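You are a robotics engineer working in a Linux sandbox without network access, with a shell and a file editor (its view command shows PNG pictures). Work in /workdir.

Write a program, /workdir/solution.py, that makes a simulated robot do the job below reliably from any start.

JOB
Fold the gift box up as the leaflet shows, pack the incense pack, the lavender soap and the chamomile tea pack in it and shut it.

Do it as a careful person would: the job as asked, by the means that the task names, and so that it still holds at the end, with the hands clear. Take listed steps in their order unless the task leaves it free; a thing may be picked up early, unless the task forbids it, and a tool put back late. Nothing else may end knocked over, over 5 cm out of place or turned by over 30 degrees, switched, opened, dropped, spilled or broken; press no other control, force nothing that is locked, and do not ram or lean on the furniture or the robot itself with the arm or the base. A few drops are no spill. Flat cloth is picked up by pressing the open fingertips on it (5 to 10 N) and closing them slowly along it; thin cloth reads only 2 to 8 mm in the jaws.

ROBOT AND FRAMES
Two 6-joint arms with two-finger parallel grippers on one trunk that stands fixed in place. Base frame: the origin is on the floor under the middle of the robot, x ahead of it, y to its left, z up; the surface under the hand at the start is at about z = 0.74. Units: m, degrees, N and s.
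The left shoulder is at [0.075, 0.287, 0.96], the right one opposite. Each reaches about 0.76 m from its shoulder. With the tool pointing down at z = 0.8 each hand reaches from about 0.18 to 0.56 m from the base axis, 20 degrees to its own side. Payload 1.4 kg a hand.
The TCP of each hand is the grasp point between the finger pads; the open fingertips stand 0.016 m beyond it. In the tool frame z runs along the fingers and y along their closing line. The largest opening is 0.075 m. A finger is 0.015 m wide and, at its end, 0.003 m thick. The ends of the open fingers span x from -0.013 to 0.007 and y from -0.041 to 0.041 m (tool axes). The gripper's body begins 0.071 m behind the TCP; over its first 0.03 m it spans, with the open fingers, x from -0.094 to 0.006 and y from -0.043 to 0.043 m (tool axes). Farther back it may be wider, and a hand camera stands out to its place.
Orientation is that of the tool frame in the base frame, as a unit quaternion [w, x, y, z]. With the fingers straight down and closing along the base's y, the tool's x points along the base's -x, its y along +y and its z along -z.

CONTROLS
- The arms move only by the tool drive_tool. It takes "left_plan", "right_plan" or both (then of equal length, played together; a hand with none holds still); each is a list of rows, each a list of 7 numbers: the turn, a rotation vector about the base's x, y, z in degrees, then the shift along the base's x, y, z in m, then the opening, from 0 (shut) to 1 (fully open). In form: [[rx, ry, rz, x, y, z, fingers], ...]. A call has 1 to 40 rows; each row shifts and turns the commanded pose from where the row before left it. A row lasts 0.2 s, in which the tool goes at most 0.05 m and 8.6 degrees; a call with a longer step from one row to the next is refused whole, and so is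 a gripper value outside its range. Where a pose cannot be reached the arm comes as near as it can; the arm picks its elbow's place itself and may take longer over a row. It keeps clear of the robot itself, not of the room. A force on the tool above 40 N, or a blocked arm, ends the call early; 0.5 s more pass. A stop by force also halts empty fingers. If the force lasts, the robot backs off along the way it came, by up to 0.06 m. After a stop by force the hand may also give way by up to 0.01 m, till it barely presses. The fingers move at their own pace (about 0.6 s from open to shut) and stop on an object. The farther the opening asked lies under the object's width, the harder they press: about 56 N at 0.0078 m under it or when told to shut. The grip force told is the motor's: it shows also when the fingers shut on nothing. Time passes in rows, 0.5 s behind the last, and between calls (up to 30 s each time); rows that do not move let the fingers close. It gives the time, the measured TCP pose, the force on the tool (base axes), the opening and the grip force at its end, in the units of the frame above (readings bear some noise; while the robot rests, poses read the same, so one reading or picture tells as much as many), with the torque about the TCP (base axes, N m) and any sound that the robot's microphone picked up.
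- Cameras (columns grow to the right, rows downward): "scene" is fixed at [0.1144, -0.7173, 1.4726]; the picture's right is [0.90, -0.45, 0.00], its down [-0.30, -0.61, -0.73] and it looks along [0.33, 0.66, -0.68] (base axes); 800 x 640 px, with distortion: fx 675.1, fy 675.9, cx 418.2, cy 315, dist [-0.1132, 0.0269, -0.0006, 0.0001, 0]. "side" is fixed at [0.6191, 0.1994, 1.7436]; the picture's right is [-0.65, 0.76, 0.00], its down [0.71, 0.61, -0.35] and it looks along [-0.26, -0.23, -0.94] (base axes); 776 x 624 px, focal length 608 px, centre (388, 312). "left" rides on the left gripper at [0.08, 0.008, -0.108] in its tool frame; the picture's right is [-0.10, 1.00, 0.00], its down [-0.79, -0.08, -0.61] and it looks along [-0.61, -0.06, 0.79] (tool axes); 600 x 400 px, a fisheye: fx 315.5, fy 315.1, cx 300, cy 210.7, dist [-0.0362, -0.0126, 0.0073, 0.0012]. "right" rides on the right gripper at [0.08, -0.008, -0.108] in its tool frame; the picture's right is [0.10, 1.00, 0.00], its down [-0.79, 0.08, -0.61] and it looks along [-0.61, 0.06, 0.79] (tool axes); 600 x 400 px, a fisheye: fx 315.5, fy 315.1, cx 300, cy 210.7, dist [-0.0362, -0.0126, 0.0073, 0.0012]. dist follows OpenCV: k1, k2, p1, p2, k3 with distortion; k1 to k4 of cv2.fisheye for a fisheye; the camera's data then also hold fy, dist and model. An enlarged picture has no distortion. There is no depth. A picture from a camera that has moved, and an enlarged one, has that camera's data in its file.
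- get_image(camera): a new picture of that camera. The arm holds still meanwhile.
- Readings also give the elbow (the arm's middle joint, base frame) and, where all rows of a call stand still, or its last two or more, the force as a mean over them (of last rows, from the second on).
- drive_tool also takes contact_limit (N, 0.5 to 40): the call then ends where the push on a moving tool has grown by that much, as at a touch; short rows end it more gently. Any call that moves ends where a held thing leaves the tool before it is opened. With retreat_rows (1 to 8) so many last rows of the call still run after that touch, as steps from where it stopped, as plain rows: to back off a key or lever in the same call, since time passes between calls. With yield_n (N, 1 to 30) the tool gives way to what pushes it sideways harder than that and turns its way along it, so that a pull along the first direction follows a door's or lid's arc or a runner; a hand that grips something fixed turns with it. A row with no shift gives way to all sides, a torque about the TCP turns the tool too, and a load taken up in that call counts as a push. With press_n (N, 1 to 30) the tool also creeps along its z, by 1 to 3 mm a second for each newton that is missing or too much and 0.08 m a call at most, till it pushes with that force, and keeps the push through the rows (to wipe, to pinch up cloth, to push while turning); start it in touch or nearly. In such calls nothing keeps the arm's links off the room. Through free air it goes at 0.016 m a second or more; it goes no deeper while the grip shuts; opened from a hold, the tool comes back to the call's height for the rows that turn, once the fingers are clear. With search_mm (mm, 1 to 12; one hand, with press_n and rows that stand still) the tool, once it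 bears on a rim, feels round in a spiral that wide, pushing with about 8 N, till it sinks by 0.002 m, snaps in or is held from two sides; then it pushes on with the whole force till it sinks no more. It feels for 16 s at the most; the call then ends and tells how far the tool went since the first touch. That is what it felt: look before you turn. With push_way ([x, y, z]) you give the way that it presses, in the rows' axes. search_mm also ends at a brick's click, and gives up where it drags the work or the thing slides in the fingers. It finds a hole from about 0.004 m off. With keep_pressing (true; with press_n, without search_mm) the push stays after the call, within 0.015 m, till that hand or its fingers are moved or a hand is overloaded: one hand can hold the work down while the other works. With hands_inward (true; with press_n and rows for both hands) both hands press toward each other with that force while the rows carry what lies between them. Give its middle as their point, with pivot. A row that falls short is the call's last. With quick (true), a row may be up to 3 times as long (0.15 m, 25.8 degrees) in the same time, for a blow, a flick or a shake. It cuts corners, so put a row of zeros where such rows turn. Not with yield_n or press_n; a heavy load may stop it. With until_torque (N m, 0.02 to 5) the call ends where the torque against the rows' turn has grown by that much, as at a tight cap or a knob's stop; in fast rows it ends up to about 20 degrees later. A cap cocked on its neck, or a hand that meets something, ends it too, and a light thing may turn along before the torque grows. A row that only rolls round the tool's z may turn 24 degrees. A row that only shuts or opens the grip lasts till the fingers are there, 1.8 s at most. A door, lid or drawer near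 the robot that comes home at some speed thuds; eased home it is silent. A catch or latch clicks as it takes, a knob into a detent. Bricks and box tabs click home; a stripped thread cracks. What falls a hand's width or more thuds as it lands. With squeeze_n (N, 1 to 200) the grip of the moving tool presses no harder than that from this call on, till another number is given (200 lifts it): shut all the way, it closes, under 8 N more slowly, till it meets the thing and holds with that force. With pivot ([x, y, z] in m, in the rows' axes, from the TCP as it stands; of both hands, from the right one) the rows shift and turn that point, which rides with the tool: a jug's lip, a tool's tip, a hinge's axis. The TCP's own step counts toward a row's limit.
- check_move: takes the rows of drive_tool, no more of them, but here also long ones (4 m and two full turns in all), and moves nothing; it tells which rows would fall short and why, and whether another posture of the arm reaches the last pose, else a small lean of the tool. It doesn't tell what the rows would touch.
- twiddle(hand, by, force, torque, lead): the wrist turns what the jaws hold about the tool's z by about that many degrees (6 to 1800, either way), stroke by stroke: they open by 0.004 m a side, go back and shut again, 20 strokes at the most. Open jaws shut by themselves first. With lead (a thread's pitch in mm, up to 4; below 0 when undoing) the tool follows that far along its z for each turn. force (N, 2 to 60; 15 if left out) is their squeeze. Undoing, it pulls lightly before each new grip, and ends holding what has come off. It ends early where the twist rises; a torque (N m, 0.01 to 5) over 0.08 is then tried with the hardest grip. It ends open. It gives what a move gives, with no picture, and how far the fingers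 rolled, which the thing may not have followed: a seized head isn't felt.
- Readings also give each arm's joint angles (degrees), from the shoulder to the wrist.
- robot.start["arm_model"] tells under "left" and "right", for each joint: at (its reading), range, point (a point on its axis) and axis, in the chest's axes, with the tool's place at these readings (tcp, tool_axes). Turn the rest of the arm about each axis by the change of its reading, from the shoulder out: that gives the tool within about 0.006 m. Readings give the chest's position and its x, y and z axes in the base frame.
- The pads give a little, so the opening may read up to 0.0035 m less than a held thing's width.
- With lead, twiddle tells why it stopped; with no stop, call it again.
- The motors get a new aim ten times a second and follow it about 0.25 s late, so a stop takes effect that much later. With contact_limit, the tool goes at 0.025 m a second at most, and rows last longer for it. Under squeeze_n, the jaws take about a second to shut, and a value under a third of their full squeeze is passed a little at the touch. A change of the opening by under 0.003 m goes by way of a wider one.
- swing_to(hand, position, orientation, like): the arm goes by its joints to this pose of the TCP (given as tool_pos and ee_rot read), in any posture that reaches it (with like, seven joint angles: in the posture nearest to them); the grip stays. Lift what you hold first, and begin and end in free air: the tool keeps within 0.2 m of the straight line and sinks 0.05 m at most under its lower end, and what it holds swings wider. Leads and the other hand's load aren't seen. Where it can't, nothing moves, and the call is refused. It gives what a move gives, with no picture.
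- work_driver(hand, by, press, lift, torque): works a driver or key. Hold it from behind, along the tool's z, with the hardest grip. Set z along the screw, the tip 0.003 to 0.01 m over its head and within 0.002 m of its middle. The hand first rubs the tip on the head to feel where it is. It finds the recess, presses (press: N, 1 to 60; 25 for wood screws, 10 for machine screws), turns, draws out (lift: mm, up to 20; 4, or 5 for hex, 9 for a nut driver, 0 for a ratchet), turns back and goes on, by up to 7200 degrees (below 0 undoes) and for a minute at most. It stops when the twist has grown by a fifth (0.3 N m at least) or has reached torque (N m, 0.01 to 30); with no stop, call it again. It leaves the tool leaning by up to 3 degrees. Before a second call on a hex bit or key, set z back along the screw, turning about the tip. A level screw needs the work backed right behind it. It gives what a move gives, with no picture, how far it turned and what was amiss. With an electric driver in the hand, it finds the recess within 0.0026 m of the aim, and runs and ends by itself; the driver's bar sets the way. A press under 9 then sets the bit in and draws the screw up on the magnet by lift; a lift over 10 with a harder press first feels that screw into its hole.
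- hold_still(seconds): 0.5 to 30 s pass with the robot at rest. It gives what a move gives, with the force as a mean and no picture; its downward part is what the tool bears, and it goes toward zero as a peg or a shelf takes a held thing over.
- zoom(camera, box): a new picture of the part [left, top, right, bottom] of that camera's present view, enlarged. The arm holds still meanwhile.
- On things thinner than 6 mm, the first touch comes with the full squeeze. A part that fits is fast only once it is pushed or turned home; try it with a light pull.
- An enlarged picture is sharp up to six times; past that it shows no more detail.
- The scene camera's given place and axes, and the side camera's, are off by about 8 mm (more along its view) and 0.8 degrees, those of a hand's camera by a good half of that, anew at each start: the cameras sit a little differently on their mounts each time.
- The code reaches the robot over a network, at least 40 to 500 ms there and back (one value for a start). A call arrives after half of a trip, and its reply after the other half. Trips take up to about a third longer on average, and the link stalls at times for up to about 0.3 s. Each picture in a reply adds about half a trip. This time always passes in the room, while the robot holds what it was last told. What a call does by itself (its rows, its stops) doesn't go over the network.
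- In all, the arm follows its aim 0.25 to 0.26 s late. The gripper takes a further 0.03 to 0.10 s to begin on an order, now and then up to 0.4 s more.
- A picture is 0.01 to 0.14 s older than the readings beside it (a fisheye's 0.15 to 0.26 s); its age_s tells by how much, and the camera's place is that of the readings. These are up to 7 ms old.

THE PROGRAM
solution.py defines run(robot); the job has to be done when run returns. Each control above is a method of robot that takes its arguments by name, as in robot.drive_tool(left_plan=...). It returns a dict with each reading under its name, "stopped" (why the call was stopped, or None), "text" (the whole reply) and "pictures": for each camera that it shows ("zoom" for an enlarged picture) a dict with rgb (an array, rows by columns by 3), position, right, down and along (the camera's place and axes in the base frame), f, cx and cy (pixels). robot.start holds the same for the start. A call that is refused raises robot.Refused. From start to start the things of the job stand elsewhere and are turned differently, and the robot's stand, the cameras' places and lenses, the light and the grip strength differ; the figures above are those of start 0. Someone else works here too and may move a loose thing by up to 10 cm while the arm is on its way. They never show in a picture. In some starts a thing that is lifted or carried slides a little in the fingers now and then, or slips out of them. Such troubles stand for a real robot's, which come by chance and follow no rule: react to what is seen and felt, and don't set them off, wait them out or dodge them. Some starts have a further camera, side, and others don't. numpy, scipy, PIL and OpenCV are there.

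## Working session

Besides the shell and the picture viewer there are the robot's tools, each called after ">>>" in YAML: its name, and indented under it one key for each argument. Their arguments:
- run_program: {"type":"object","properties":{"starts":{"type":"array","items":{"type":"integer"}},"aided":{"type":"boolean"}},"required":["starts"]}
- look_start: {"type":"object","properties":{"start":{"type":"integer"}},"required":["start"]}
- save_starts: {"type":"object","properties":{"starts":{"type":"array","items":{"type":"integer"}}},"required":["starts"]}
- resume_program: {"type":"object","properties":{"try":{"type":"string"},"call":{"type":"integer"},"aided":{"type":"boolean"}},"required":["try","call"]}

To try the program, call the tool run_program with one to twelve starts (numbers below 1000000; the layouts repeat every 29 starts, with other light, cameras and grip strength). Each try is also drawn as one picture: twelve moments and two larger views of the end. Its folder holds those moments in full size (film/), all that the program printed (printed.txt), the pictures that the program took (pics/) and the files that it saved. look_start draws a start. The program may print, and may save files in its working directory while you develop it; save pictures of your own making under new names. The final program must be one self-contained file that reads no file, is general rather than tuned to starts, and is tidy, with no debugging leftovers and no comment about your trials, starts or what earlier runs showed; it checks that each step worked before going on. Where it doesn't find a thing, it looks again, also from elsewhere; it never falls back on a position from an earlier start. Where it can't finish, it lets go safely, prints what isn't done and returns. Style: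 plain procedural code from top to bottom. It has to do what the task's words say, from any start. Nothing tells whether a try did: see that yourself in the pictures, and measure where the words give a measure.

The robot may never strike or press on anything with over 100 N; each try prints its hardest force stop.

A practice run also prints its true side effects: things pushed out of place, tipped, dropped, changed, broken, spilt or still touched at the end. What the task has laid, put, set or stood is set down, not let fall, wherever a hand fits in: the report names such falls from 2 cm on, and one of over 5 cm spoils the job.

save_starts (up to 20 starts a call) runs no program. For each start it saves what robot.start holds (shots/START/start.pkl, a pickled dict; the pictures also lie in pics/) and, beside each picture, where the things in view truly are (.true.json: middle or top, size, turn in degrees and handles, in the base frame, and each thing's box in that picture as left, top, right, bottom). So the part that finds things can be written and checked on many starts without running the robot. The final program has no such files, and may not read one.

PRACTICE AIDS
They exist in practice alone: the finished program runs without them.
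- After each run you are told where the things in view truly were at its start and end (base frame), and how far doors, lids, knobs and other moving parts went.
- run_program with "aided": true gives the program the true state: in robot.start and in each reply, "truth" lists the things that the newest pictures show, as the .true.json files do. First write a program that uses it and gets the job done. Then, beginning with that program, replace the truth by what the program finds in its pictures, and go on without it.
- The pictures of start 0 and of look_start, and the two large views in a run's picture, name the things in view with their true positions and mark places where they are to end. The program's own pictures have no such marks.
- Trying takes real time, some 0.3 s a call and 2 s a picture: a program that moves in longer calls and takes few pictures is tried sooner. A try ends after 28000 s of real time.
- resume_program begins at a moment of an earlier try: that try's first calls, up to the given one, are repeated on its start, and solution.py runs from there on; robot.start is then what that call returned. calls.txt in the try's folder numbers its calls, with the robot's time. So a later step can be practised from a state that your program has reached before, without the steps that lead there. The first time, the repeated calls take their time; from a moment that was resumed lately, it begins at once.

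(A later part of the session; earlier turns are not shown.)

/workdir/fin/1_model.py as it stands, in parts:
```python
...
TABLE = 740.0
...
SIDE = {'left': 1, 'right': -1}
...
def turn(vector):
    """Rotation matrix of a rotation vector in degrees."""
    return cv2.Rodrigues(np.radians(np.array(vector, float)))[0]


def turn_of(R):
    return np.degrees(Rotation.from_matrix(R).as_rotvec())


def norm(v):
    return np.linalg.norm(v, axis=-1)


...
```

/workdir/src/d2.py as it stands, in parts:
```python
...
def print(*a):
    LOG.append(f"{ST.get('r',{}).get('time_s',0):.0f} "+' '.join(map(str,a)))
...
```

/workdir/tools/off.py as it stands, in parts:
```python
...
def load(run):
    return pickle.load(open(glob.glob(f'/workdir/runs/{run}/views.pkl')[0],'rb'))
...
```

```bash
cd /workdir && grep -n "def stepE" -A34 src/*.py | grep -A14 "low" | cut -c1-230 | tail -18; grep -n "def grip\|def jaws" -A5 src/d2.py src/*.py | head -14 | cut -c1-200; for s in 63 92 121 150 179 208; do grep -h -B2 -A1 "click" runs/056_start$s/log.txt | cut -c1-150 | head -4; done
```

```text
src/steps.py-130-    go(right=[on_wall(4,34,10,4),on_wall(-8,30,3,2),1],v=5,w=4,tag='low',soft=True); unhold('left'); go(left=tip([0,200,150],holder_ori('left')))
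src/steps.py-131-    go(right=[on_wall(2,30),on_wall(3,14),0.,4],v=6,w=4,tag='shut')
src/steps.py-132-    go(right=[9.,2,14.,2,30.,2],tag='open')
src/steps.py-133-    if not DRY and TRUE['inner']<80: raise Abort()
src/steps.py-134-    go(right=[on_wall(70,30),tip([0,-76,75],ori(90),g=30),1],w=8); see(h,slack=(10,4),move=True); settle(h,tip([0,-76,62],ori(90)),tol=1.5,n=1); q,Q=cmdbox(h)
src/steps.py-135-    go(right=[(q-[0,0,10+sink(h,[0,-76,0],9)],Q,0),2],v=6,tag='seat'); go(right=[(q+[0,0,10],Q,0),on_wall(72,30)],w=8)
src/steps.py-136-def lid_pose(b,l,y,gap=3,e=55):
src/steps.py-137-    R,p=panel_frames({'back':b,'lid':l})['lid']
src/steps.py-138-    return tip(R@[0,y,-1.4-gap]+p,ori(180,-10,e-90))
src/steps.py-139-def stepF(top=50):
src/steps.py-140-    P=lambda t: about(tip([0,-78.3,18],ori(180,-25)),[0,81.5,0],[-t,0,0],[0,0,-2])
src/steps.py-141-    go(left=rest('left'),right=[shifted(P(0),[0,0,50],30),(*P(0)[:2],30)]); go(right=[0.,5],tag='wall',squeeze_n=28); place(388,-118,7); go(right=[shifted(P(0),[0,0,3]),1],v=10,w=3)
src/steps.py-142-    go(right=[P(t) for t in np.linspace(0,top,5)]+[1],w=4,tag='tilt'); wait(6); go(right=[P(t) for t in np.linspace(top,0,5)]+[1],w=4,tag='down'); ANG['back']=24; cheat()
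src/steps.py-143-    go(left=[tip([-60,230,200],ori(180,-25,-20),g=60),2]); see('left',free={'back':3},slack=(10,3)); b=ANG['back']
src/steps.py-144-    go(left=[shifted(lid_pose(b,0,300,25),[0,55,70]),shifted(lid_pose(b,0,300,25),[0,50,0]),lid_pose(b,0,300,20),1],tag='under')
341 open    r e[ 5 -1 2] a1 F[-0 0 4] T[ 1 6 -1] w30.0 g0 tip[ 5 -79  5] | box [369, -103, 741] y6 t0 rear+89.6 top79.0 inner100.0 lid0.0
345  see r 43/55 rms0.53 d[-6.  5. -1.] t[1. 1. 1.]
347   >> heard: click, click
349 seat    r e[1 2 5] a1 F[0 0 6] T[-0 3 0] w0.1 g42 tip[ 1 -74 50] | box [369, -103, 741] y6 t0 top80.7 inner98.4
303 low     r e[ 9 4 11] a2 F[1 0 8] T[-3 8 -2] w28.5 g2 tip[ 10 -72  3] | box [375, -125, 741] y9 t0 ear-89.5 ear+89.5 front88.6 top96.5 inner58.9
310 shut    r e[6 0 2] a1 F[ 0 -1 2] T[-1 -2 -5] w9.0 g57 tip[ 6 -78  5] | box [371, -121, 743] y9 t1 rear-87.1 front89.6 top80.2 inner100.4
310   >> heard: click, click
313 open    r e[ 5 -1 2] a1 F[ 1 -0 1] T[ 1 5 -1] w29.8 g0 tip[ 5 -79  5] | box [371, -119, 742] y9 t0 top81.0 inner98.1
337 low     r e[ 7 7 10] a2 F[3 0 6] T[0 5 2] w33.1 g2 tip[ 7 -69  2] | box [381, -120, 741] y13 t0 ear-89.5 ear+89.5 front88.4 top96.2 inner53.3
346 shut    r e[4 2 0] a1 F[-1 -0 -0] T[ -2 -12 -4] w8.5 g57 tip[ 4 -76  3] | box [378, -115, 745] y11 t2 rear+88.1 front89.7 top78.3 inner102.2 lid-1
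346   >> heard: click, click
349 open    r e[ 1 2 -1] a0 F[-1 0 1] T[ 3 2 -3] w30.5 g0 tip[ 1 -76  2] | box [378, -117, 741] y11 t0 top80.8 inner98.2 lid0.0
```

```bash
cd /workdir && grep -A200 "== set the box" runs/058_start2/log.txt | grep "look#\|==\|find_box" | cut -c1-100 | head -22; cat > w/e2.py <<'EOF'
exec(open('/workdir/tools/off.py').read())
for s in (0,2,6,7,11):
    L=load(f'058_start{s}'); rows=[]
    for i,d in enumerate(L):
        if 'fit' in d and d['pose']:
            f=d['fit']; B=turn(d['pose'][1]*Z); o=np.r_[d['pose'][0][:2],TABLE]
            R=B@f['axes']@d['mount'][1].T; p=o+B@f['eye']-R@d['mount'][0]; p0,R0,_=d['read']
            rows.append((i,d['h'],f['count'],f['bare'],np.r_[p-p0,turn_of(R@R0.T)]))
    for h in SIDE:
        m=np.median([r[4] for r in rows if r[1]==h],0)
        for r in rows:
            e=r[4]-m
            if r[1]==h and (norm(e[:3])>13 or norm(e[3:])>4.5 or r[2]<26 or r[3]>.07): print(s,r[0],h[0],'n',r[2],'b%.2f'%r[3],e.round().astype(int))
EOF
python3 w/e2.py
```

```text
687 == set the box down for packing 0
699 look#53 r n42 b0.00 d -6,3,2 t 4,-2,-1 est 372,-30,0 true 378,-27,0
699 look#54 r n45 b0.00 d 0,0,0 t 0,0,0 back23(22) est 377,-31,1 true 378,-27,0
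704 == pack the incense pack 0
715 == pack the incense pack 1
731 find_box [3484, 3489] est 350,-34,-4 true 378,-27,0
756 look#63 r n25 b0.04 d 14,-4,1 t 0,-1,0 est 350,-34,-4 true 330,-3,-12
764 look#64 r n14 b0.04 d -4,0,0 t 0,0,0 est 336,-29,-4 true 330,-3,-12
770 == pack the lavender soap 0
791 look#68 l n28 b0.06 d 10,0,-1 t 0,-1,10 est 336,-29,-4 true 329,-4,-11
800 look#69 l n37 b0.05 d -2,0,0 t 0,0,0 est 330,-22,-13 true 327,-19,-10
807 == pack the chamomile tea pack 0
827 look#73 l n39 b0.05 d -4,0,4 t -1,-2,0 est 330,-22,-13 true 327,-19,-10
835 look#74 l n36 b0.05 d 1,-1,0 t 0,0,0 est 333,-22,-13 true 327,-19,-10
842 == shut the lid 0
846 look#76 r n37 b0.01 d -2,12,1 t 3,-1,-5 est 333,-22,-13 true 327,-19,-10
864 look#77 r n30 b0.02 d 3,9,2 t 3,-2,-3 est 372,-30,0 true 363,-26,0
864 look#78 r n39 b0.00 d 1,-2,1 t 0,0,1 back16(18) est 365,-35,3 true 363,-26,0
872 look#79 r n40 b0.00 d 4,-4,2 t 3,-3,2 est 365,-35,3 true 363,-26,0
876 look#80 l n27 b0.10 d 10,-9,0 t -1,-1,4 back16(18) lid19(14) est 363,-33,1 true 363,-26,0
941 look#81 l n47 b0.05 d 18,-3,-1 t 0,0,2 back88(89) lid91(88) est 363,-33,1 true 363,-38,2
0 36 l n 89 b0.00 [-13   6  -2   1   0   2]
0 37 l n 65 b0.01 [-16  -3  -1   2   0   3]
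0 81 l n 52 b0.08 [ 1 -9  0  0  1 -1]
0 83 l n 38 b0.09 [ 7 -8  1  0  0  1]
0 105 l n 60 b0.06 [14 -7 -2  1  1  0]
2 50 l n 57 b0.07 [-3 -5  1 -2  0 -1]
2 52 l n 12 b0.05 [ 0 -1  0  1 -1  0]
2 68 l n 28 b0.06 [ 5 24 -2  0  1 -1]
2 80 l n 27 b0.10 [20  5 -1  0  1 -1]
2 81 l n 47 b0.05 [21 -3 -2  1  2 -1]
2 63 r n 25 b0.04 [ 0 23 -1 -3  1 -6]
2 64 r n 14 b0.04 [-3 26 -1 -3  2 -6]
2 77 r n 30 b0.02 [-6 12  0  1  0 -1]
6 34 l n 46 b0.02 [14 -4 -4  0  1 -2]
6 74 r n 25 b0.07 [-1  4  1  0  1  0]
6 82 r n 24 b0.00 [ 3 -2  0  0 -1  0]
6 83 r n 24 b0.00 [ 3 -1  0  0 -1  0]
6 86 r n 24 b0.00 [ 3 -5  0  0  0  1]
6 87 r n 19 b0.00 [ 2 -5  0  1  0  1]
7 36 l n 44 b0.02 [-13  -1   0   0   0  -1]
7 77 l n 51 b0.07 [-5 -5  0  0  1  1]
7 87 l n 24 b0.01 [ 9 -2  2 -4 -1 -1]
7 78 r n 37 b0.01 [11 -7 -2 -1  2  5]
7 100 r n 38 b0.02 [-11  30   0   1   0  -3]
7 107 r n 44 b0.03 [-1 31  0  0  0  0]
7 114 r n 36 b0.08 [10 36 -2 -2  1 -2]
11 21 l n 65 b0.02 [-12  -6   2   0   0   0]
11 42 l n 48 b0.09 [ 0 -7  0 -1  1  0]
11 57 l n 40 b0.08 [  0 -15   0   0  -1   0]
11 58 l n 40 b0.03 [  0 -15   0   0  -1   0]
11 62 l n 58 b0.06 [  5 -14   0   1   0   1]
11 47 r n 31 b0.00 [ -4 -15   1  -1  -1   2]
11 48 r n 26 b0.00 [ -4 -14   0  -1  -1   2]
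```

```bash
cd /workdir; ls; wc -l fin/*; cat build.sh; cat fin/1_model.py
```

```text
__pycache__
build.sh
fin
log.pkl
log.txt
mk.sh
pics
runs
shots
solution.py
src
start0
tools
v
w
  148 fin/1_model.py
  302 fin/2_vision.py
  290 fin/3_motion.py
  534 fin/4_box.py
  176 fin/5_items.py
   55 fin/6_run.py
   47 fin/dev.py
 1552 total
#!/bin/bash
cd /workdir
if [ "$1" = final ]; then cat fin/[1-6]*.py | grep -v '#D$' > solution.py; else cat fin/[1-6]*.py fin/dev.py $1 > solution.py; fi
python3 -m py_compile solution.py
"""Folds the gift box up from its flat blank, packs the three things in it and shuts it.

Lengths are in mm, angles in degrees. The box frame has its origin on the table under the middle of the box's floor,
X across the box and away from the robot, Y toward the lid and Z up. The steps are written for a lid that lies to the
robot's left; where it lies to the right, all readings, pictures and orders are mirrored.
"""
import re
from collections import namedtuple
from contextlib import suppress
from itertools import product
from types import SimpleNamespace

import cv2
import numpy as np
from scipy.optimize import least_squares, minimize
from scipy.spatial.transform import Rotation

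TABLE = 740.0
CARD = 2.8
X, Y, Z = np.eye(3)
SIDE = {'left': 1, 'right': -1}
ITEMS = {'incense pack': (130, 30, 20), 'lavender soap': (75, 46, 20), 'chamomile tea pack': (80, 50, 21)}

Pose = namedtuple('Pose', 'p R grip')

link = SimpleNamespace()
arms = {hand: SimpleNamespace() for hand in SIDE}
box = SimpleNamespace()
items = {}


class Mishap(Exception):
    """A step did not go as planned."""


def check(condition, complaint):
    if not condition:
        raise Mishap(complaint)


# ---------------------------------------------------------------- geometry

def turn(vector):
    """Rotation matrix of a rotation vector in degrees."""
    return cv2.Rodrigues(np.radians(np.array(vector, float)))[0]


def turn_of(R):
    return np.degrees(Rotation.from_matrix(R).as_rotvec())


def norm(v):
    return np.linalg.norm(v, axis=-1)


def unit(v):
    return v / (norm(v)[..., None] + 1e-9)


def heading(v):
    return np.degrees(np.arctan2(v[1], v[0]))


def both_halves(half):
    """An outline that is symmetric in X, from its half at X > 0."""
    return half + [(-x, y) for x, y in half[::-1]]


def blank_panels():
    """name: (parent, a point on the crease, the axis about which it folds up, its outline in the flat blank).
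    The names that end in + lie at X > 0, those in - at X < 0."""
    panels = {
        'floor': (None, (0, 0), Z, both_halves([(91.6, -81.5), (91.6, 81.5)])),
        'front': ('floor', (0, -81.5), -X, both_halves([(93, -131), (93, -81.5)])),
        'top': ('front', (0, -129.6), -X, both_halves([(89, -136.5), (89, -129.6)])),
        'inner': ('top', (0, -136.5), -X, both_halves([(86.3, -183.3), (89, -136.5)])),
        'back': ('floor', (0, 81.5), X, both_halves([(91.4, 81.5), (91.4, 130.8)])),
        'lid': ('back', (0, 129.6), X, both_halves([(88.2, 129.6), (88.2, 284)])),
        'flap': ('lid', (0, 282.5), X, both_halves([(82.5, 282.5), (71, 324)])),
    }
    for s in (1, -1):
        side = named('side', s)
        for name, parent, point, axis, outline in (
                ('side', 'floor', (91.6, 0), -s * Y, [(91.6, -79), (139.8, -79), (139.8, 79), (91.6, 79)]),
                ('ear', side, (0, -78.3), -X, [(95, -78.3), (95, -138.7), (128.2, -138.7), (138, -118), (138, -78.3)]),
                ('rear', side, (0, 78.3), X, [(95, 78.3), (138, 78.3), (138, 114.5), (128.1, 134.4), (95, 134.4)]),
                ('tab', 'inner', (0, 0), Z, [(33, -183.3), (33, -186.3), (68, -186.3), (68, -183.3)]),
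                ('wing', 'lid', (87.2, 0), -s * Y, [(87.2, 136.5), (96, 138.4), (103.6, 143.2), (116.6, 159.4),
                                                    (127.5, 180.5), (127.5, 262), (87.2, 277)])):
            panels[named(name, s)] = (parent, (s * point[0], point[1]), axis, [(s * x, y) for x, y in outline][::s])
    return panels


def named(kind, s):
    return kind + ('+' if s > 0 else '-')


PANELS = blank_panels()


def panel_frames(angles):
    """For each panel (R, t), which carry a point of the flat blank to its place in the box frame."""
    frames = {None: (np.eye(3), CARD / 2 * Z)}
    for name, (parent, point, axis, _) in PANELS.items():
        R, t = frames[parent]
        fold, point = turn(axis * angles.get(name, 0)), np.array([*point, 0.0])
        frames[name] = (R @ fold, t + R @ (point - fold @ point))
    return frames


def stacked_frames(angles):
    frames = panel_frames(angles)
    return np.array([frames[name][0] for name in PANELS]), np.array([frames[name][1] for name in PANELS])


def points_round(outline, spacing):
    """Points along a closed outline, with its corners."""
    corners = np.array(outline, float)
    return np.vstack([np.linspace(a, b, int(norm(b - a) / spacing) + 1, endpoint=False)
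                      for a, b in zip(corners, np.roll(corners, -1, 0))])


def cuboid(size, centre, yaw):
    rim = points_round(both_halves([(size[0] / 2, -size[1] / 2), (size[0] / 2, size[1] / 2)]), 45)
    return np.vstack([np.c_[rim, np.full(len(rim), z)] for z in (-size[2] / 2, size[2] / 2)]) @ turn(yaw * Z).T + centre


def shoulder(hand):
    return np.array([60.0, 300 * SIDE[hand], 960])


def joint_margin(hand, pose):
    """How far (degrees) the arm's tightest joint stays from its limit at this pose (base frame); below 0 out of reach."""
    wrist = pose.p - pose.R @ [44, 0, 166.3] - shoulder(hand)
    swing = turn(heading(wrist) * Z)
    along = swing.T @ pose.R[:, 2]
    pitch, lean = np.degrees([np.arctan2(-along[0], -along[2]), np.arcsin(along[1])])
    reach = swing.T @ wrist - 20 * X + turn(pitch * Y) @ (74 * Z)
    upper, fore = 264, np.hypot(245, 60)
    cosine = (reach @ reach - upper ** 2 - fore ** 2) / (2 * upper * fore)
    if cosine > 1:
        return upper + fore - norm(reach) - 12
    bend = np.arccos(max(cosine, -1))
    lift = np.degrees(np.arctan2(reach[0], reach[2]) - np.arctan2(fore * np.sin(bend), upper + fore * np.cos(bend)))
    elbow = np.degrees(bend - np.arctan2(245, 60))
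    roll = heading((swing @ turn(pitch * Y) @ turn(lean * X)).T @ -pose.R[:, 0])
    return min(88 - abs(lift), 85 - abs(elbow), 88 - abs(pitch - lift - elbow + 90), 88 - abs(lean), 118 - abs(roll),
               np.degrees(bend) - 12)
```

```bash
cd /workdir; cat fin/2_vision.py
```

```text
# ---------------------------------------------------------------- reading pictures

# log(red / green) and log(blue / green)
COLOURS = {'grey': (0.08, -0.06), 'cloth': (-0.12, -0.23), 'card': (0.32, -0.45), 'shade': (0.6, -0.85), 'dark wood': (0.6, -0.05),
           'incense pack': (0.95, -0.5), 'lavender soap': (0.18, 0.2), 'chamomile tea pack': (0.25, -1.2)}


def project(view, P):
    """Pixels of points given in the fisheye camera's own axes."""
    r = np.hypot(P[..., 0], P[..., 1]) + 1e-9
    t = np.arctan2(r, P[..., 2])
    k = np.polyval([*view.dist[::-1], 1], np.minimum(t * t, 2)) * t / r
    return k[..., None] * P[..., :2] * view.focal + view.centre


def pixels(view, P):
    """Pixels of points in the base frame."""
    return project(view, (P - view.eye) @ view.axes)


def sample(image, uv):
    uv = uv.astype(np.float32)
    return cv2.remap(image, uv[..., 0], uv[..., 1], cv2.INTER_LINEAR, borderMode=cv2.BORDER_REPLICATE)


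def cover(shape, outlines):
    """A mask of the convex hulls of these sets of pixels."""
    mask = np.zeros(shape[:2], np.uint8)
    for uv in outlines:
        cv2.fillConvexPoly(mask, cv2.convexHull((16 * uv).astype(np.int32)), 1, shift=4)
    return mask


def own_hand(view, mount, width):
    """The pixels that the camera's own hand hides."""
    finger = ([(6.5, 0, 16), (-5.5, 0, 16), (6.5, 3, 16), (6.5, 7, -11), (-34, 0, -11), (-34, 7, -11)],
              [(6.5, 0, -11), (6.5, 7, -11), (-34, 0, -11), (-58, 0, -33), (6.5, 16, -33), (6.5, 0, -33)],
              [(6.5, 0, -33), (6.5, 16, -33), (-58, 0, -33), (-98, 0, -45), (6.5, 26, -58), (-98, 26, -58), (6.5, 0, -76)])
    parts = [np.array(part) * [1, s, 1] + s * width / 2 * Y for part in finger for s in (1, -1)]
    parts.append(np.array([(x, y, z) for x in (6, -94) for y in (-62, -30, 0, 30, 62) for z in (-60, -90)]))
    mask = cover(view.rgb.shape, [project(view, (part - mount[0]) @ mount[1]) for part in parts])
    mask[[0, -1]] = mask[:, [0, -1]] = 1
    return cv2.dilate(mask, np.ones((9, 9), np.uint8))


def chroma(rgb):
    return np.log((rgb[..., ::2] + 4) / (rgb[..., 1:2] + 4))


def colour_cast(rgb):
    """How far the cloth in this picture lies off its usual colour, as far as a cast can explain it."""
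    cloth = chroma(rgb)[(norm(chroma(rgb) - COLOURS['cloth']) < 0.17) & (rgb[..., 1] > 40)]
    return np.clip(np.median(cloth, 0) - COLOURS['cloth'], -0.1, 0.1) if len(cloth) > 10000 else np.zeros(2)


def sort_colours(view):
    """For each colour a mask of the pixels that are nearest to it. The soap's white label counts as soap."""
    rgb = cv2.GaussianBlur(view.rgb, (0, 0), 0.7)
    nearest = norm(chroma(rgb)[..., None, :] - np.array(list(COLOURS.values()))).argmin(-1).astype(np.uint8)
    nearest[rgb.max(2) < 22] = 0
    kinds = list(COLOURS)
    soap = kinds.index('lavender soap')
    nearest[(nearest == soap) & (rgb[..., 2] < 55)] = 0
    nearest[(nearest == kinds.index('shade')) & (rgb[..., 0] < 130)] = kinds.index('card')
    nearest[view.hidden > 0] = 0
    rims = cv2.morphologyEx(np.uint8(nearest == soap), cv2.MORPH_CLOSE, np.ones((3, 3), np.uint8))
    for rim in cv2.findContours(rims, cv2.RETR_EXTERNAL, cv2.CHAIN_APPROX_SIMPLE)[0]:
        cv2.fillConvexPoly(nearest, cv2.convexHull(rim), soap)
    return {name: np.float32((nearest == k) & (view.hidden == 0)) for k, name in enumerate(kinds)}


def climb(score, start, steps):
    """The local maximum of the score, and its place."""
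    simplex = np.vstack([np.zeros(len(steps)), np.eye(len(steps))])
    result = minimize(lambda x: -score(start + x * steps), simplex[0], method='Nelder-Mead',
                      options=dict(initial_simplex=simplex, xatol=0.04, fatol=np.inf))
    return -result.fun, start + result.x * steps


def calibrate_mount(view, mount, width):
    """The camera's true place and axes on the tool, from where the open fingertips show against card."""
    corners = np.array([(-20, 0, 2.6), (-5.5, 0, 16), (6.5, 0, 16), (6.5, 2.3, 16), (6.5, 6.0, -5)])
    rim = np.vstack([np.linspace(a, b, n, endpoint=False) for a, b, n in zip(corners, corners[1:], (14, 12, 4, 24))])
    place, axes = mount
    tint = view.rgb[..., 0] - view.rgb[..., 2]
    steps = np.arange(-20, 20.1, 0.25)
    shifts = np.stack(np.meshgrid(steps, steps), -1).reshape(-1, 1, 2)
    tips, seen = [], []
    for s in (1, -1):
        P = rim * [1, s, 1] + s * (width / 2 + 0.7) * Y
        uv = project(view, (P - place) @ axes)
        out = unit(np.gradient(uv, axis=0))[:, ::-1] * [s, -s]
        contrast = (sample(tint, uv + shifts + out) - sample(tint, uv + shifts - out)).mean(1)
        link.note('contrast', contrast.max().round(1), shifts[contrast.argmax(), 0])  #D
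        check(contrast.max() > 10, 'a fingertip does not show against the card')
        tips.append(P[22:34].mean(0))
        seen.append(project(view, (tips[-1] - place) @ axes) + shifts[contrast.argmax(), 0])

    def misfit(x):
        return np.r_[(project(view, (tips - place - x[:3]) @ turn(x[3:]) @ axes) - seen).ravel() / 0.3, x[:3] / 4, x[3:] / 0.3]
    x = least_squares(misfit, np.zeros(6)).x
    return place + x[:3], turn(-x[3:]) @ axes


# ---------------------------------------------------------------- the box in a picture: roughly, by its silhouette

RIMS = [points_round(outline, 50) for _, _, _, outline in PANELS.values()]


def panel_rims(angles):
    return [rim @ R[:, :2].T + t for rim, R, t in zip(RIMS, *stacked_frames(angles))]


def silhouette(view, rims, origin, axes):
    """The box's mask in the picture, at a quarter of its size."""
    uv = pixels(view, np.vstack(rims) @ axes.T + origin) / 4 - 0.375
    return cover(view.evidence.shape, np.split(uv, np.cumsum([len(rim) for rim in rims[:-1]])))


def card_evidence(view):
    masks = view.colours
    evidence = masks['card'] - masks['cloth'] - 0.3 * (masks['grey'] + masks['incense pack'])
    return cv2.resize(evidence, None, fx=0.25, fy=0.25, interpolation=cv2.INTER_AREA)


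def overlap(views, rims, origin, axes):
    return sum((view.evidence * silhouette(view, rims, origin, axes)).sum() for view in views)


def fit_silhouette(views, origin, axes, angles, free, slack):
    """Moves the box, and the creases in `free` (name: expected error), till it covers most card and least cloth.
    slack: the expected error of its place and of its turn. Gives the score and the new origin, axes and angles."""
    sigma = np.array([slack[0], slack[0], slack[1], *free.values()], float)

    def state(x):
        return (origin + [x[0], x[1], 0], axes @ turn(x[2] * Z),
                {**angles, **{name: angles.get(name, 0) + change for name, change in zip(free, x[3:])}})

    def score(x):
        o, B, a = state(x)
        return overlap(views, panel_rims(a), o, B) - 6 * (x / sigma) @ (x / sigma)
    best, x = climb(score, np.zeros(len(sigma)), sigma)
    return (best, *state(x))


# ---------------------------------------------------------------- the box in a picture: finely, by its edges

def cut_edges():
    """Points along the cut edges of the blank: their panel, place, direction and outward normal."""
    outlines = [np.float32(panel[3]) for panel in PANELS.values()]
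    rows = []
    for k, outline in enumerate(outlines):
        for a, b in zip(outline, np.roll(outline, -1, 0)):
            along = unit(b - a)
            out = along[::-1] * [1, -1]
            count = max(1, int(norm(b - a) / 6))
            for point in a + (np.arange(count)[:, None] + 0.5) / count * (b - a):
                if all(cv2.pointPolygonTest(other, tuple(point + 0.5 * out), False) <= 0 for other in outlines):
                    rows.append([k, *point, 0, *along, 0, *out, 0])
    rows = np.array(rows)
    return rows[:, 0].astype(int), rows[:, 1:4], rows[:, 4:7], rows[:, 7:10]


EDGE_PANEL, EDGE_POINT, EDGE_ALONG, EDGE_OUT = cut_edges()


def carried(R, P):
    return np.einsum('nij,nj->ni', R, P)


def panels_on_rays(Rs, ts, eye, P):
    """Whether another panel lies in front of each edge point P, and whether one lies behind it, seen from the eye."""
    before, behind = np.zeros((2, len(P)), bool)
    for k, (R, t, panel) in enumerate(zip(Rs, ts, PANELS.values())):
        a, b = (eye - t) @ R, (P - t) @ R
        corners = np.array(panel[3])
        sides = np.roll(corners, -1, 0) - corners
        for level in (-CARD / 2, CARD / 2):
            f = (a[2] - level) / (a[2] - b[:, 2] + 1e-9)
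            d = (a + f[:, None] * (b - a))[:, None, :2] - corners
            hit = (sides[:, 0] * d[..., 1] - sides[:, 1] * d[..., 0] >= 0).all(1) & (EDGE_PANEL != k) & (f > 0)
            before |= hit & (f < 1)
            behind |= hit & (f >= 1)
    return before, behind


def visible_edges(view, eye, axes, angles):
    """The edge points in view: their panel, place in the flat blank, pixel, outward direction, and if card lies behind."""
    Rs, ts = stacked_frames(angles)
    R, t = Rs[EDGE_PANEL], ts[EDGE_PANEL]
    sight = carried(R.transpose(0, 2, 1), eye - t) - EDGE_POINT
    flat = EDGE_POINT + np.sign(sight[:, 2:]) * Z * CARD / 2
    P = carried(R, flat) + t
    away = unit(np.cross(EDGE_ALONG, sight))
    away = carried(R, away * np.sign((away * EDGE_OUT).sum(1))[:, None])
    uv = project(view, (P - eye) @ axes)
    out = unit(project(view, (P + carried(R, EDGE_ALONG) - eye) @ axes) - uv)[:, ::-1] * [1, -1]
    out *= np.sign(((project(view, (P + away - eye) @ axes) - uv) * out).sum(1))[:, None]
    hidden = panels_on_rays(Rs, ts, eye, P - 0.7 * away)[0]
    crowded = np.logical_or(*panels_on_rays(Rs, ts, eye, P + 1.2 * away))
    keep = ~hidden & ((P - eye) @ axes[:, 2] > 20) & (uv > 4).all(1) & (uv < np.array(view.rgb.shape[1::-1]) - 5).all(1)
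    return EDGE_PANEL[keep], flat[keep], uv[keep], out[keep], crowded[keep]


def find_edges(view, uv, out, reach):
    """How far along `out` the picture shows card ending, and how plainly."""
    steps = np.arange(-reach - 3, reach + 3.1, 0.5)
    line = uv[:, None] + steps[:, None] * out[:, None]
    red, green, _ = np.moveaxis(sample(view.rgb, line), 2, 0)
    brown = (red - green) / (red + green + 25) / 0.13
    dark = 0.6 - red[:, 9:-3] / (red[:, :-12] + 1)
    plain = np.clip(np.minimum(brown[:, :-12] - 0.2, np.maximum(-brown[:, 12:] - 0.1, dark)) * 4, 0, 1)
    slope = ((red - green)[:, 5:-7] - (red - green)[:, 7:-5]) / (red[:, :-12] + 20)
    score = slope * plain * (sample(view.hidden, line)[:, 6:-6] == 0) * np.exp(-0.5 * (steps[6:-6] / reach) ** 2)
    k = np.clip(score.argmax(1), 1, score.shape[1] - 2)
    a, b, c = (slope[np.arange(len(k)), k + j] for j in (-1, 0, 1))
    fine = np.clip((a - c) / (2 * (a - 2 * b + c) - 1e-9), -1, 1)
    return steps[6:-6][k] + fine / 2, np.clip(score.max(1) / 0.04, 0, 1)


def fit_edges(view, origin, axes, angles, free, slack, start):
    """Fits the camera's pose in the box frame, and the creases in `free`, to the card's edges in the picture, beginning
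    at `start` (origin, axes, angles). Gives the number of edge points that agree, the camera's place and axes, the angles."""
    eye, pivot = axes.T @ (view.eye - origin), axes.T @ (view.tool - origin)
    sigma = np.array([slack[0], slack[0], 3, 2, 2, slack[1], *free.values()], float)
    x = np.r_[start[1].T @ (view.tool - start[0]) - pivot, turn_of(start[1].T @ axes),
              [start[2].get(name, 0) - angles.get(name, 0) for name in free]]

    def state(x):
        R = turn(x[3:6])
        return (R @ (eye - pivot) + pivot + x[:3], R @ axes.T @ view.axes,
                {**angles, **{name: angles.get(name, 0) + change for name, change in zip(free, x[6:])}})

    def misfit(x):
        e, A, a = state(x)
        Rs, ts = stacked_frames(a)
        return (project(view, (carried(Rs[panel], flat) + ts[panel] - e) @ A) * out).sum(1) - goal
    for reach in (16, 10, 5, 3):
        panel, flat, uv, out, crowded = visible_edges(view, *state(x))
        if len(panel) < 10:
            return (0, *state(x))
        offset, weight = find_edges(view, uv, out, reach)
        weight *= ~crowded | (reach < 6)
        goal = (uv * out).sum(1) + offset
        J = np.array([misfit(x + d) - misfit(x - d) for d in np.eye(len(x)) * 0.05]).T / 0.1
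        for scale in np.geomspace(reach, max(reach / 8, 0.5), 6):
            r = misfit(x)
            w = weight / (1 + (r / scale) ** 2) ** 2 / (2 + scale ** 2)
            x = x - np.linalg.solve(J.T @ (J * w[:, None]) + np.diag(sigma ** -2), J.T @ (w * r) + x / sigma ** 2)
    return (int(((weight > 0.5) & (abs(misfit(x)) < 1.2)).sum()), *state(x))


def fit_box(view, origin, axes, guesses, free, slack):
    """The best fit from these guesses of the angles: the agreeing edge points, the camera's place and axes in the
    box frame, the angles, and the share of the box's silhouette that the picture shows to be cloth."""
    starts = [(guesses[0], (origin, axes, guesses[0]))]
    starts += [(guess, fit_silhouette([view], origin, axes, guess, free, slack)[1:]) for guess in guesses]
    fits = []
    for guess, start in starts:
        count, eye, A, angles = fit_edges(view, origin, axes, guess, free, slack, start)
        B = view.axes @ A.T
        inside = view.evidence[silhouette(view, panel_rims(angles), view.eye - B @ eye, B) > 0]
        bare = (inside < -0.9).sum() / max((abs(inside) > 0.9).sum(), 1)
        fits.append((count + inside.sum() / 15, SimpleNamespace(count=count, eye=eye, axes=A, angles=angles, bare=bare)))
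    return max(fits, key=lambda fit: fit[0])[1]


# ---------------------------------------------------------------- the things to pack in a picture

def fit_item(view, name, centre, yaw, give):
    """Fits the thing's silhouette to its colour; its height may change by about `give`."""
    masks, size = view.colours, np.array(ITEMS[name])
    evidence = masks[name] - masks['cloth'] - 0.6 * masks['card']

    def outline(x, size):
        return cover(evidence.shape, [pixels(view, cuboid(size, x[:3], x[3]))])

    def score(x):
        return float(np.vdot(evidence, outline(x, size))) / area - 0.004 * ((x[2] - centre[2]) / give) ** 2
    area = max(outline(np.r_[centre, yaw], size).sum(), 1)
    x = climb(score, np.r_[centre, yaw], np.array([12, 12, give, 25]))[1]
    inside = outline(x, size) > 0
    ring = (outline(x, size + [40, 40, 10]) > 0) & ~inside
    free = (masks['cloth'] + masks['card'] - 4 * masks[name])[ring].sum() / max(ring.sum(), 1)
    quality = max(evidence[inside].sum(), 0) / max(inside.sum(), 300) * max(free, 0) ** 2
    return SimpleNamespace(centre=x[:3], yaw=x[3], quality=quality)


def spot_item(view, name, give=0.1):
    """The likeliest place of the thing in this picture, or None."""
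    blobs = cv2.morphologyEx(view.colours[name].astype(np.uint8), cv2.MORPH_CLOSE, np.ones((7, 7), np.uint8))
    _, _, stats, middles = cv2.connectedComponentsWithStats(blobs)
    grid = np.mgrid[130:800:5, -750:750:5, TABLE + 10:TABLE + 11].reshape(3, -1).T
    uv = pixels(view, grid)
    fits = []
    for k in np.argsort(-stats[1:, 4])[:6] + 1:
        miss = norm(uv - middles[k])
        if stats[k, 4] > 40 and miss.min() < 10:
            fits += [fit_item(view, name, grid[miss.argmin()], yaw, give) for yaw in (0, 60, 120)]
    return max((fit for fit in fits if fit.quality > 0.08), key=lambda fit: fit.quality, default=None)
```

```bash
cd /workdir; cat fin/3_motion.py
```

```text
# ---------------------------------------------------------------- talking to the robot

NO_ERROR = (np.zeros(3), np.eye(3))
HIGH = TABLE + 245


def real(hand):
    """The robot's own name for this hand."""
    return hand if link.mirror > 0 else {'left': 'right', 'right': 'left'}[hand]


def reflection():
    return np.diag([1.0, link.mirror, 1.0])


def reading(reply, hand):
    w, x, y, z = reply[real(hand) + '_ee_rot']
    M = reflection()
    return Pose(M @ reply[real(hand) + '_tool_pos'] * 1000, M @ Rotation.from_quat([x, y, z, w]).as_matrix() @ M,
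                reply[real(hand) + '_grip_width'] * 1000)


def take_stock(mirror):
    """Sets the arms' state up from the latest readings, plain (1) or mirrored (-1)."""
    link.mirror = mirror
    for hand, arm in arms.items():
        arm.read = arm.command = reading(link.reply, hand)
        arm.error, arm.cast = NO_ERROR, None
        tool, camera = reading(link.robot.start, hand), link.robot.start['pictures'][real(hand)]
        axes = reflection() @ np.array([camera['right'], camera['down'], camera['along']]).T * [mirror, 1, 1]
        arm.mount = (tool.R.T @ (reflection() @ camera['position'] * 1000 - tool.p),
                     tool.R.T @ Rotation.from_matrix(axes).as_matrix())


def call(control, **arguments):
    try:
        link.reply = getattr(link.robot, control)(**arguments)
    except link.robot.Refused as refusal:
        raise Mishap(f'the robot refused a move ({refusal})')
    link.clicks += sum(line.count('click') for line in link.reply['text'].split('\n') if line.startswith('heard'))
    for hand, arm in arms.items():
        arm.read = reading(link.reply, hand)
    dev_called()  #D
    return link.reply


def wait(seconds):
    call('hold_still', seconds=float(seconds))


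def picture(hand):
    """A new picture of this hand's camera, with its colours sorted and its place as well as it is known."""
    arm = arms[hand]
    camera = link.robot.get_image(camera=real(hand))['pictures'][real(hand)]
    rgb = cv2.GaussianBlur(camera['rgb'][:, ::link.mirror].astype(np.float32), (0, 0), 0.7)
    if arm.cast is None:
        arm.cast = colour_cast(rgb)
    p, R = arm.read.p + arm.error[0], arm.error[1] @ arm.read.R
    view = SimpleNamespace(rgb=rgb * np.exp([-arm.cast[0], 0, -arm.cast[1]]).astype(np.float32), dist=camera['dist'],
                           focal=np.array([camera['f'], camera['fy']]), tool=p, eye=p + R @ arm.mount[0], axes=R @ arm.mount[1],
                           centre=np.array([camera['cx'] if link.mirror > 0 else rgb.shape[1] - 1 - camera['cx'], camera['cy']]))
    view.hidden = own_hand(view, arm.mount, arm.read.grip)
    view.colours = sort_colours(view)
    view.evidence = card_evidence(view)
    dev_view(hand, view)  #D
    return view


# ---------------------------------------------------------------- poses

def aim(yaw, pitch=0, roll=0):
    """Tool axes with the fingers down and the camera's side toward `yaw`. The fingers then swing toward the camera's
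    side by `pitch`, and along their closing line by `roll`."""
    return turn(yaw * Z) @ np.diag([1.0, -1, -1]) @ turn(pitch * Y) @ turn(-roll * X)


def tip_at(point, R, grip=0, finger=0):
    """The pose that puts the end of one finger's pad (1 or -1), or the middle between both (0), at this point."""
    return Pose(np.array(point, float) - R @ [0, finger * grip / 2, 16], R, grip)


def tip_of(pose):
    return pose.p + 16 * pose.R[:, 2]


def shifted(pose, shift, grip=None):
    return Pose(pose.p + shift, pose.R, pose.grip if grip is None else grip)


def backed(pose, distance):
    return shifted(pose, -distance * pose.R[:, 2])


def swung(pose, point, vector):
    R = turn(vector)
    return Pose(point + R @ (pose.p - point), R @ pose.R, pose.grip)


def to_box(pose):
    return Pose(box.axes.T @ (pose.p - box.origin), box.axes.T @ pose.R, pose.grip)


def to_base(pose):
    return Pose(box.origin + box.axes @ pose.p, box.axes @ pose.R, pose.grip)


def corrected(hand, pose):
    """A pose in the arm's own terms, as it truly lies in the box frame."""
    shift, R = arms[hand].error
    return to_box(Pose(pose.p + shift, R @ pose.R, pose.grip))


def measured(hand):
    return corrected(hand, arms[hand].read)


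def commanded(hand):
    return corrected(hand, arms[hand].command)


def sink(hand, point, force):
    """How far the command must lie below this point of the box frame for the soft arm to press on it with that force."""
    return force * norm((box.origin + box.axes @ point - shoulder(hand))[:2]) ** 2 / 1.05e5


# ---------------------------------------------------------------- moving

def between(a, b, speed=30, spin=7):
    shift, vector = b.p - a.p, turn_of(b.R @ a.R.T)
    count = int(max(1, np.ceil(norm(shift) / speed - 1e-6), np.ceil(norm(vector) / spin - 1e-6)))
    return [Pose(a.p + shift * f, turn(vector * f) @ a.R, a.grip + (b.grip - a.grip) * f if b.grip else 0)
            for f in np.arange(1, count + 1) / count]


def row(a, b):
    M = reflection()
    return [*map(float, M @ turn_of(b.R @ a.R.T) * link.mirror), *map(float, M @ (b.p - a.p) / 1000), float(min(b.grip / 75, 1))]


def drive(paths, jolts=0, **options):
    """Plays the hands' paths, one pose a row. A call that breaks off harmlessly is taken up again, and so many
    stops by force as `jolts` allows."""
    breaks = 0
    while any(paths.values()):
        count = min(40, max(map(len, paths.values())))
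        plans = {}
        for hand, path in paths.items():
            path += [path[-1] if path else arms[hand].command] * (count - len(path))
            plans[real(hand) + '_plan'] = [row(a, b) for a, b in zip([arms[hand].command] + path, path[:count])]
        reply = call('drive_tool', **plans, **options)
        stop = reply['stopped'] or ''
        short = [hand for hand in paths if re.search(f'^{real(hand)}.*reach', reply['text'], re.MULTILINE)]
        stopped_row = re.search(r'row (\d+)', stop)
        done = min(int(stopped_row[1]), count) if stopped_row else count
        for hand, arm in arms.items():
            if hand in paths:
                arm.command, paths[hand] = paths[hand][done - 1], paths[hand][done:]
            if stop or hand in short:
                goal, arm.command = arm.command, arm.read._replace(grip=arm.command.grip)
                if hand in paths and (stop or norm(goal.p - arm.read.p) > 6):
                    paths[hand] = between(arm.command, goal) + paths[hand] + [(paths[hand] or [goal])[-1]]
        breaks += bool(stop or short)
        jolts -= bool(stop) and 'left the tool' not in stop
        check(jolts >= 0, 'the arm met something')
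        check(breaks < 4, 'the arm cannot follow its path')


def move(speed=30, spin=7, linger=1, **ways):
    """Takes each hand that is named through its poses, which are given in the box frame."""
    paths = {}
    for hand, poses in ways.items():
        path, (shift, R) = [arms[hand].command], arms[hand].error
        for pose in map(to_base, poses):
            path += between(path[-1], Pose(pose.p - shift, R.T @ pose.R, pose.grip), speed, spin)
        paths[hand] = path[1:] + path[-1:] * linger
    drive(paths)


def go(hand, *poses, **pace):
    move(**{hand: poses}, **pace)


def nudge(hand, shift, **pace):
    go(hand, shifted(commanded(hand), shift), **pace)


def jaws(hand, opening, squeeze=200):
    """Opens or shuts the fingers, and gives the width at which they stand."""
    drive({hand: [arms[hand].command._replace(grip=opening)] * (3 if opening else 5)}, jolts=2, squeeze_n=squeeze)
    dev_state('jaws', hand)  #D
    return arms[hand].read.grip


def settle(hand, pose, near, rounds=3):
    """Corrects the command until the soft arm has truly come to this pose."""
    for _ in range(rounds):
        now, command = measured(hand), commanded(hand)
        shift, R = pose.p - now.p, pose.R @ now.R.T
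        if norm(shift) < near and norm(turn_of(R)) < 1:
            return
        go(hand, Pose(command.p + shift, R @ command.R, pose.grip))


def within_reach(hand, pose):
    """This pose (base frame), drawn toward the shoulder as far as the arm needs it."""
    inward = unit((shoulder(hand) - pose.p) * [1, 1, 0])
    return next((near for step in range(0, 250, 10) if joint_margin(hand, near := shifted(pose, step * inward)) > 8), pose)


def travel(hand, goal):
    """To a pose (box frame) over the top of everything; the wrist turns by way of its middle position."""
    arms[hand].error = NO_ERROR
    start, end = (pose._replace(p=np.r_[pose.p[:2], max(pose.p[2], HIGH)])
                  for pose in (arms[hand].command, to_base(goal)))
    middle = (start.p + end.p) / 2
    high = (start, Pose(middle, aim(heading(shoulder(hand) - middle)), goal.grip), end)
    go(hand, *(to_box(within_reach(hand, pose)) for pose in high), goal, spin=8)


def rest_pose(hand):
    return to_box(Pose(np.array([290.0, 330 * SIDE[hand], HIGH]), aim(180), 75))


def let_go():
    """Opens the fingers, draws them off whatever they touch and takes both hands up out of the way."""
    for hand, arm in arms.items():
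        arm.error = NO_ERROR
        if arm.command.grip < 30 and arm.read.grip > 1:
            jaws(hand, min(arm.read.grip + 16, 75))
    for hand in sorted(SIDE, key=lambda hand: -arms[hand].read.p[2]):
        if arms[hand].read.p[2] < HIGH - 20:
            with suppress(Mishap):
                go(hand, backed(measured(hand)._replace(grip=arms[hand].command.grip), 60), speed=15)
        travel(hand, rest_pose(hand))


# ---------------------------------------------------------------- keeping track of the box

def look(hand, free=None, slack=(8, 3), moved=False, guesses=(), least=12):
    """Measures the box, and the creases in `free`, with this hand's camera. What differs from the expected is put down
    to the arm's error or, if the box may have `moved`, to the box. `guesses` are other states it may be in.
    At `least` so many points of its edges must agree."""
    arm = arms[hand]
    fit = fit_box(picture(hand), box.origin, box.axes, [box.angles] + [{**box.angles, **guess} for guess in guesses], free or {}, slack)
    dev_fit(hand, fit, free, slack, guesses)  #D
    check(fit.count >= least and fit.bare < 0.3, 'the box is not as it was thought to be')
    box.angles = fit.angles
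    R = fit.axes @ arm.mount[1].T
    p = fit.eye - R @ arm.mount[0]
    if moved:
        box.axes = turn(turn_of(arm.read.R @ R.T)[2] * Z)
        box.origin = np.r_[(arm.read.p - box.axes @ p)[:2], TABLE]
    arm.error = (box.origin + box.axes @ p - arm.read.p, box.axes @ R @ arm.read.R.T)


def other_angles(name, angles):
    """After a mishap, a crease may stand at any of these angles."""
    return [{name: angle} for angle in angles] if link.attempt else []


def survey():
    """Four pictures of the table from high up, from other places at each attempt."""
    views, aside = [], (0, 40, -40, 70)[link.attempt % 4]
    for arm in arms.values():
        arm.error = NO_ERROR
    for x, y, outward, pitch in ((360, 290, -60, 8), (320, 240, 25, 0)):
        move(**{hand: [to_box(Pose(np.array([x, s * (y + aside), HIGH]), aim(180 + s * outward, pitch), 0))]
                for hand, s in SIDE.items()}, spin=8, linger=3)
        views += [picture(hand) for hand in SIDE]
    move(**{hand: [rest_pose(hand)] for hand in SIDE})
    return views


def find_box(views, yaws, spread, guesses=({},)):
    """Searches the whole table for the box, turned by one of these angles give or take `spread`, in one of these states."""
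    free = {'back': 12, 'lid': 8} if box.angles.get('back', 0) > 10 else {}
    fits = []
    for yaw, guess in product(yaws, guesses):
        angles = {**box.angles, **guess}
        rims = panel_rims(angles)
        places = [(np.array([x, y, TABLE]), turn((yaw + twist) * Z))
                  for x in range(220, 550, 40) for y in range(-280, 281, 40) for twist in range(-spread, spread + 1, 15)]
        for place in sorted(places, key=lambda place: -overlap(views, rims, *place))[:2]:
            state = fit_silhouette(views, *place, angles, free, (30, 10))[1:]
            fits.append((sum(fit_silhouette([view], *state, {}, (25, 5))[0] for view in views), state))
    score, (box.origin, box.axes, box.angles) = max(fits, key=lambda fit: fit[0])
    link.note('find_box', [round(fit[0]) for fit in fits], dev_box())  #D
    check(score > 600, 'the box is not to be seen')
```

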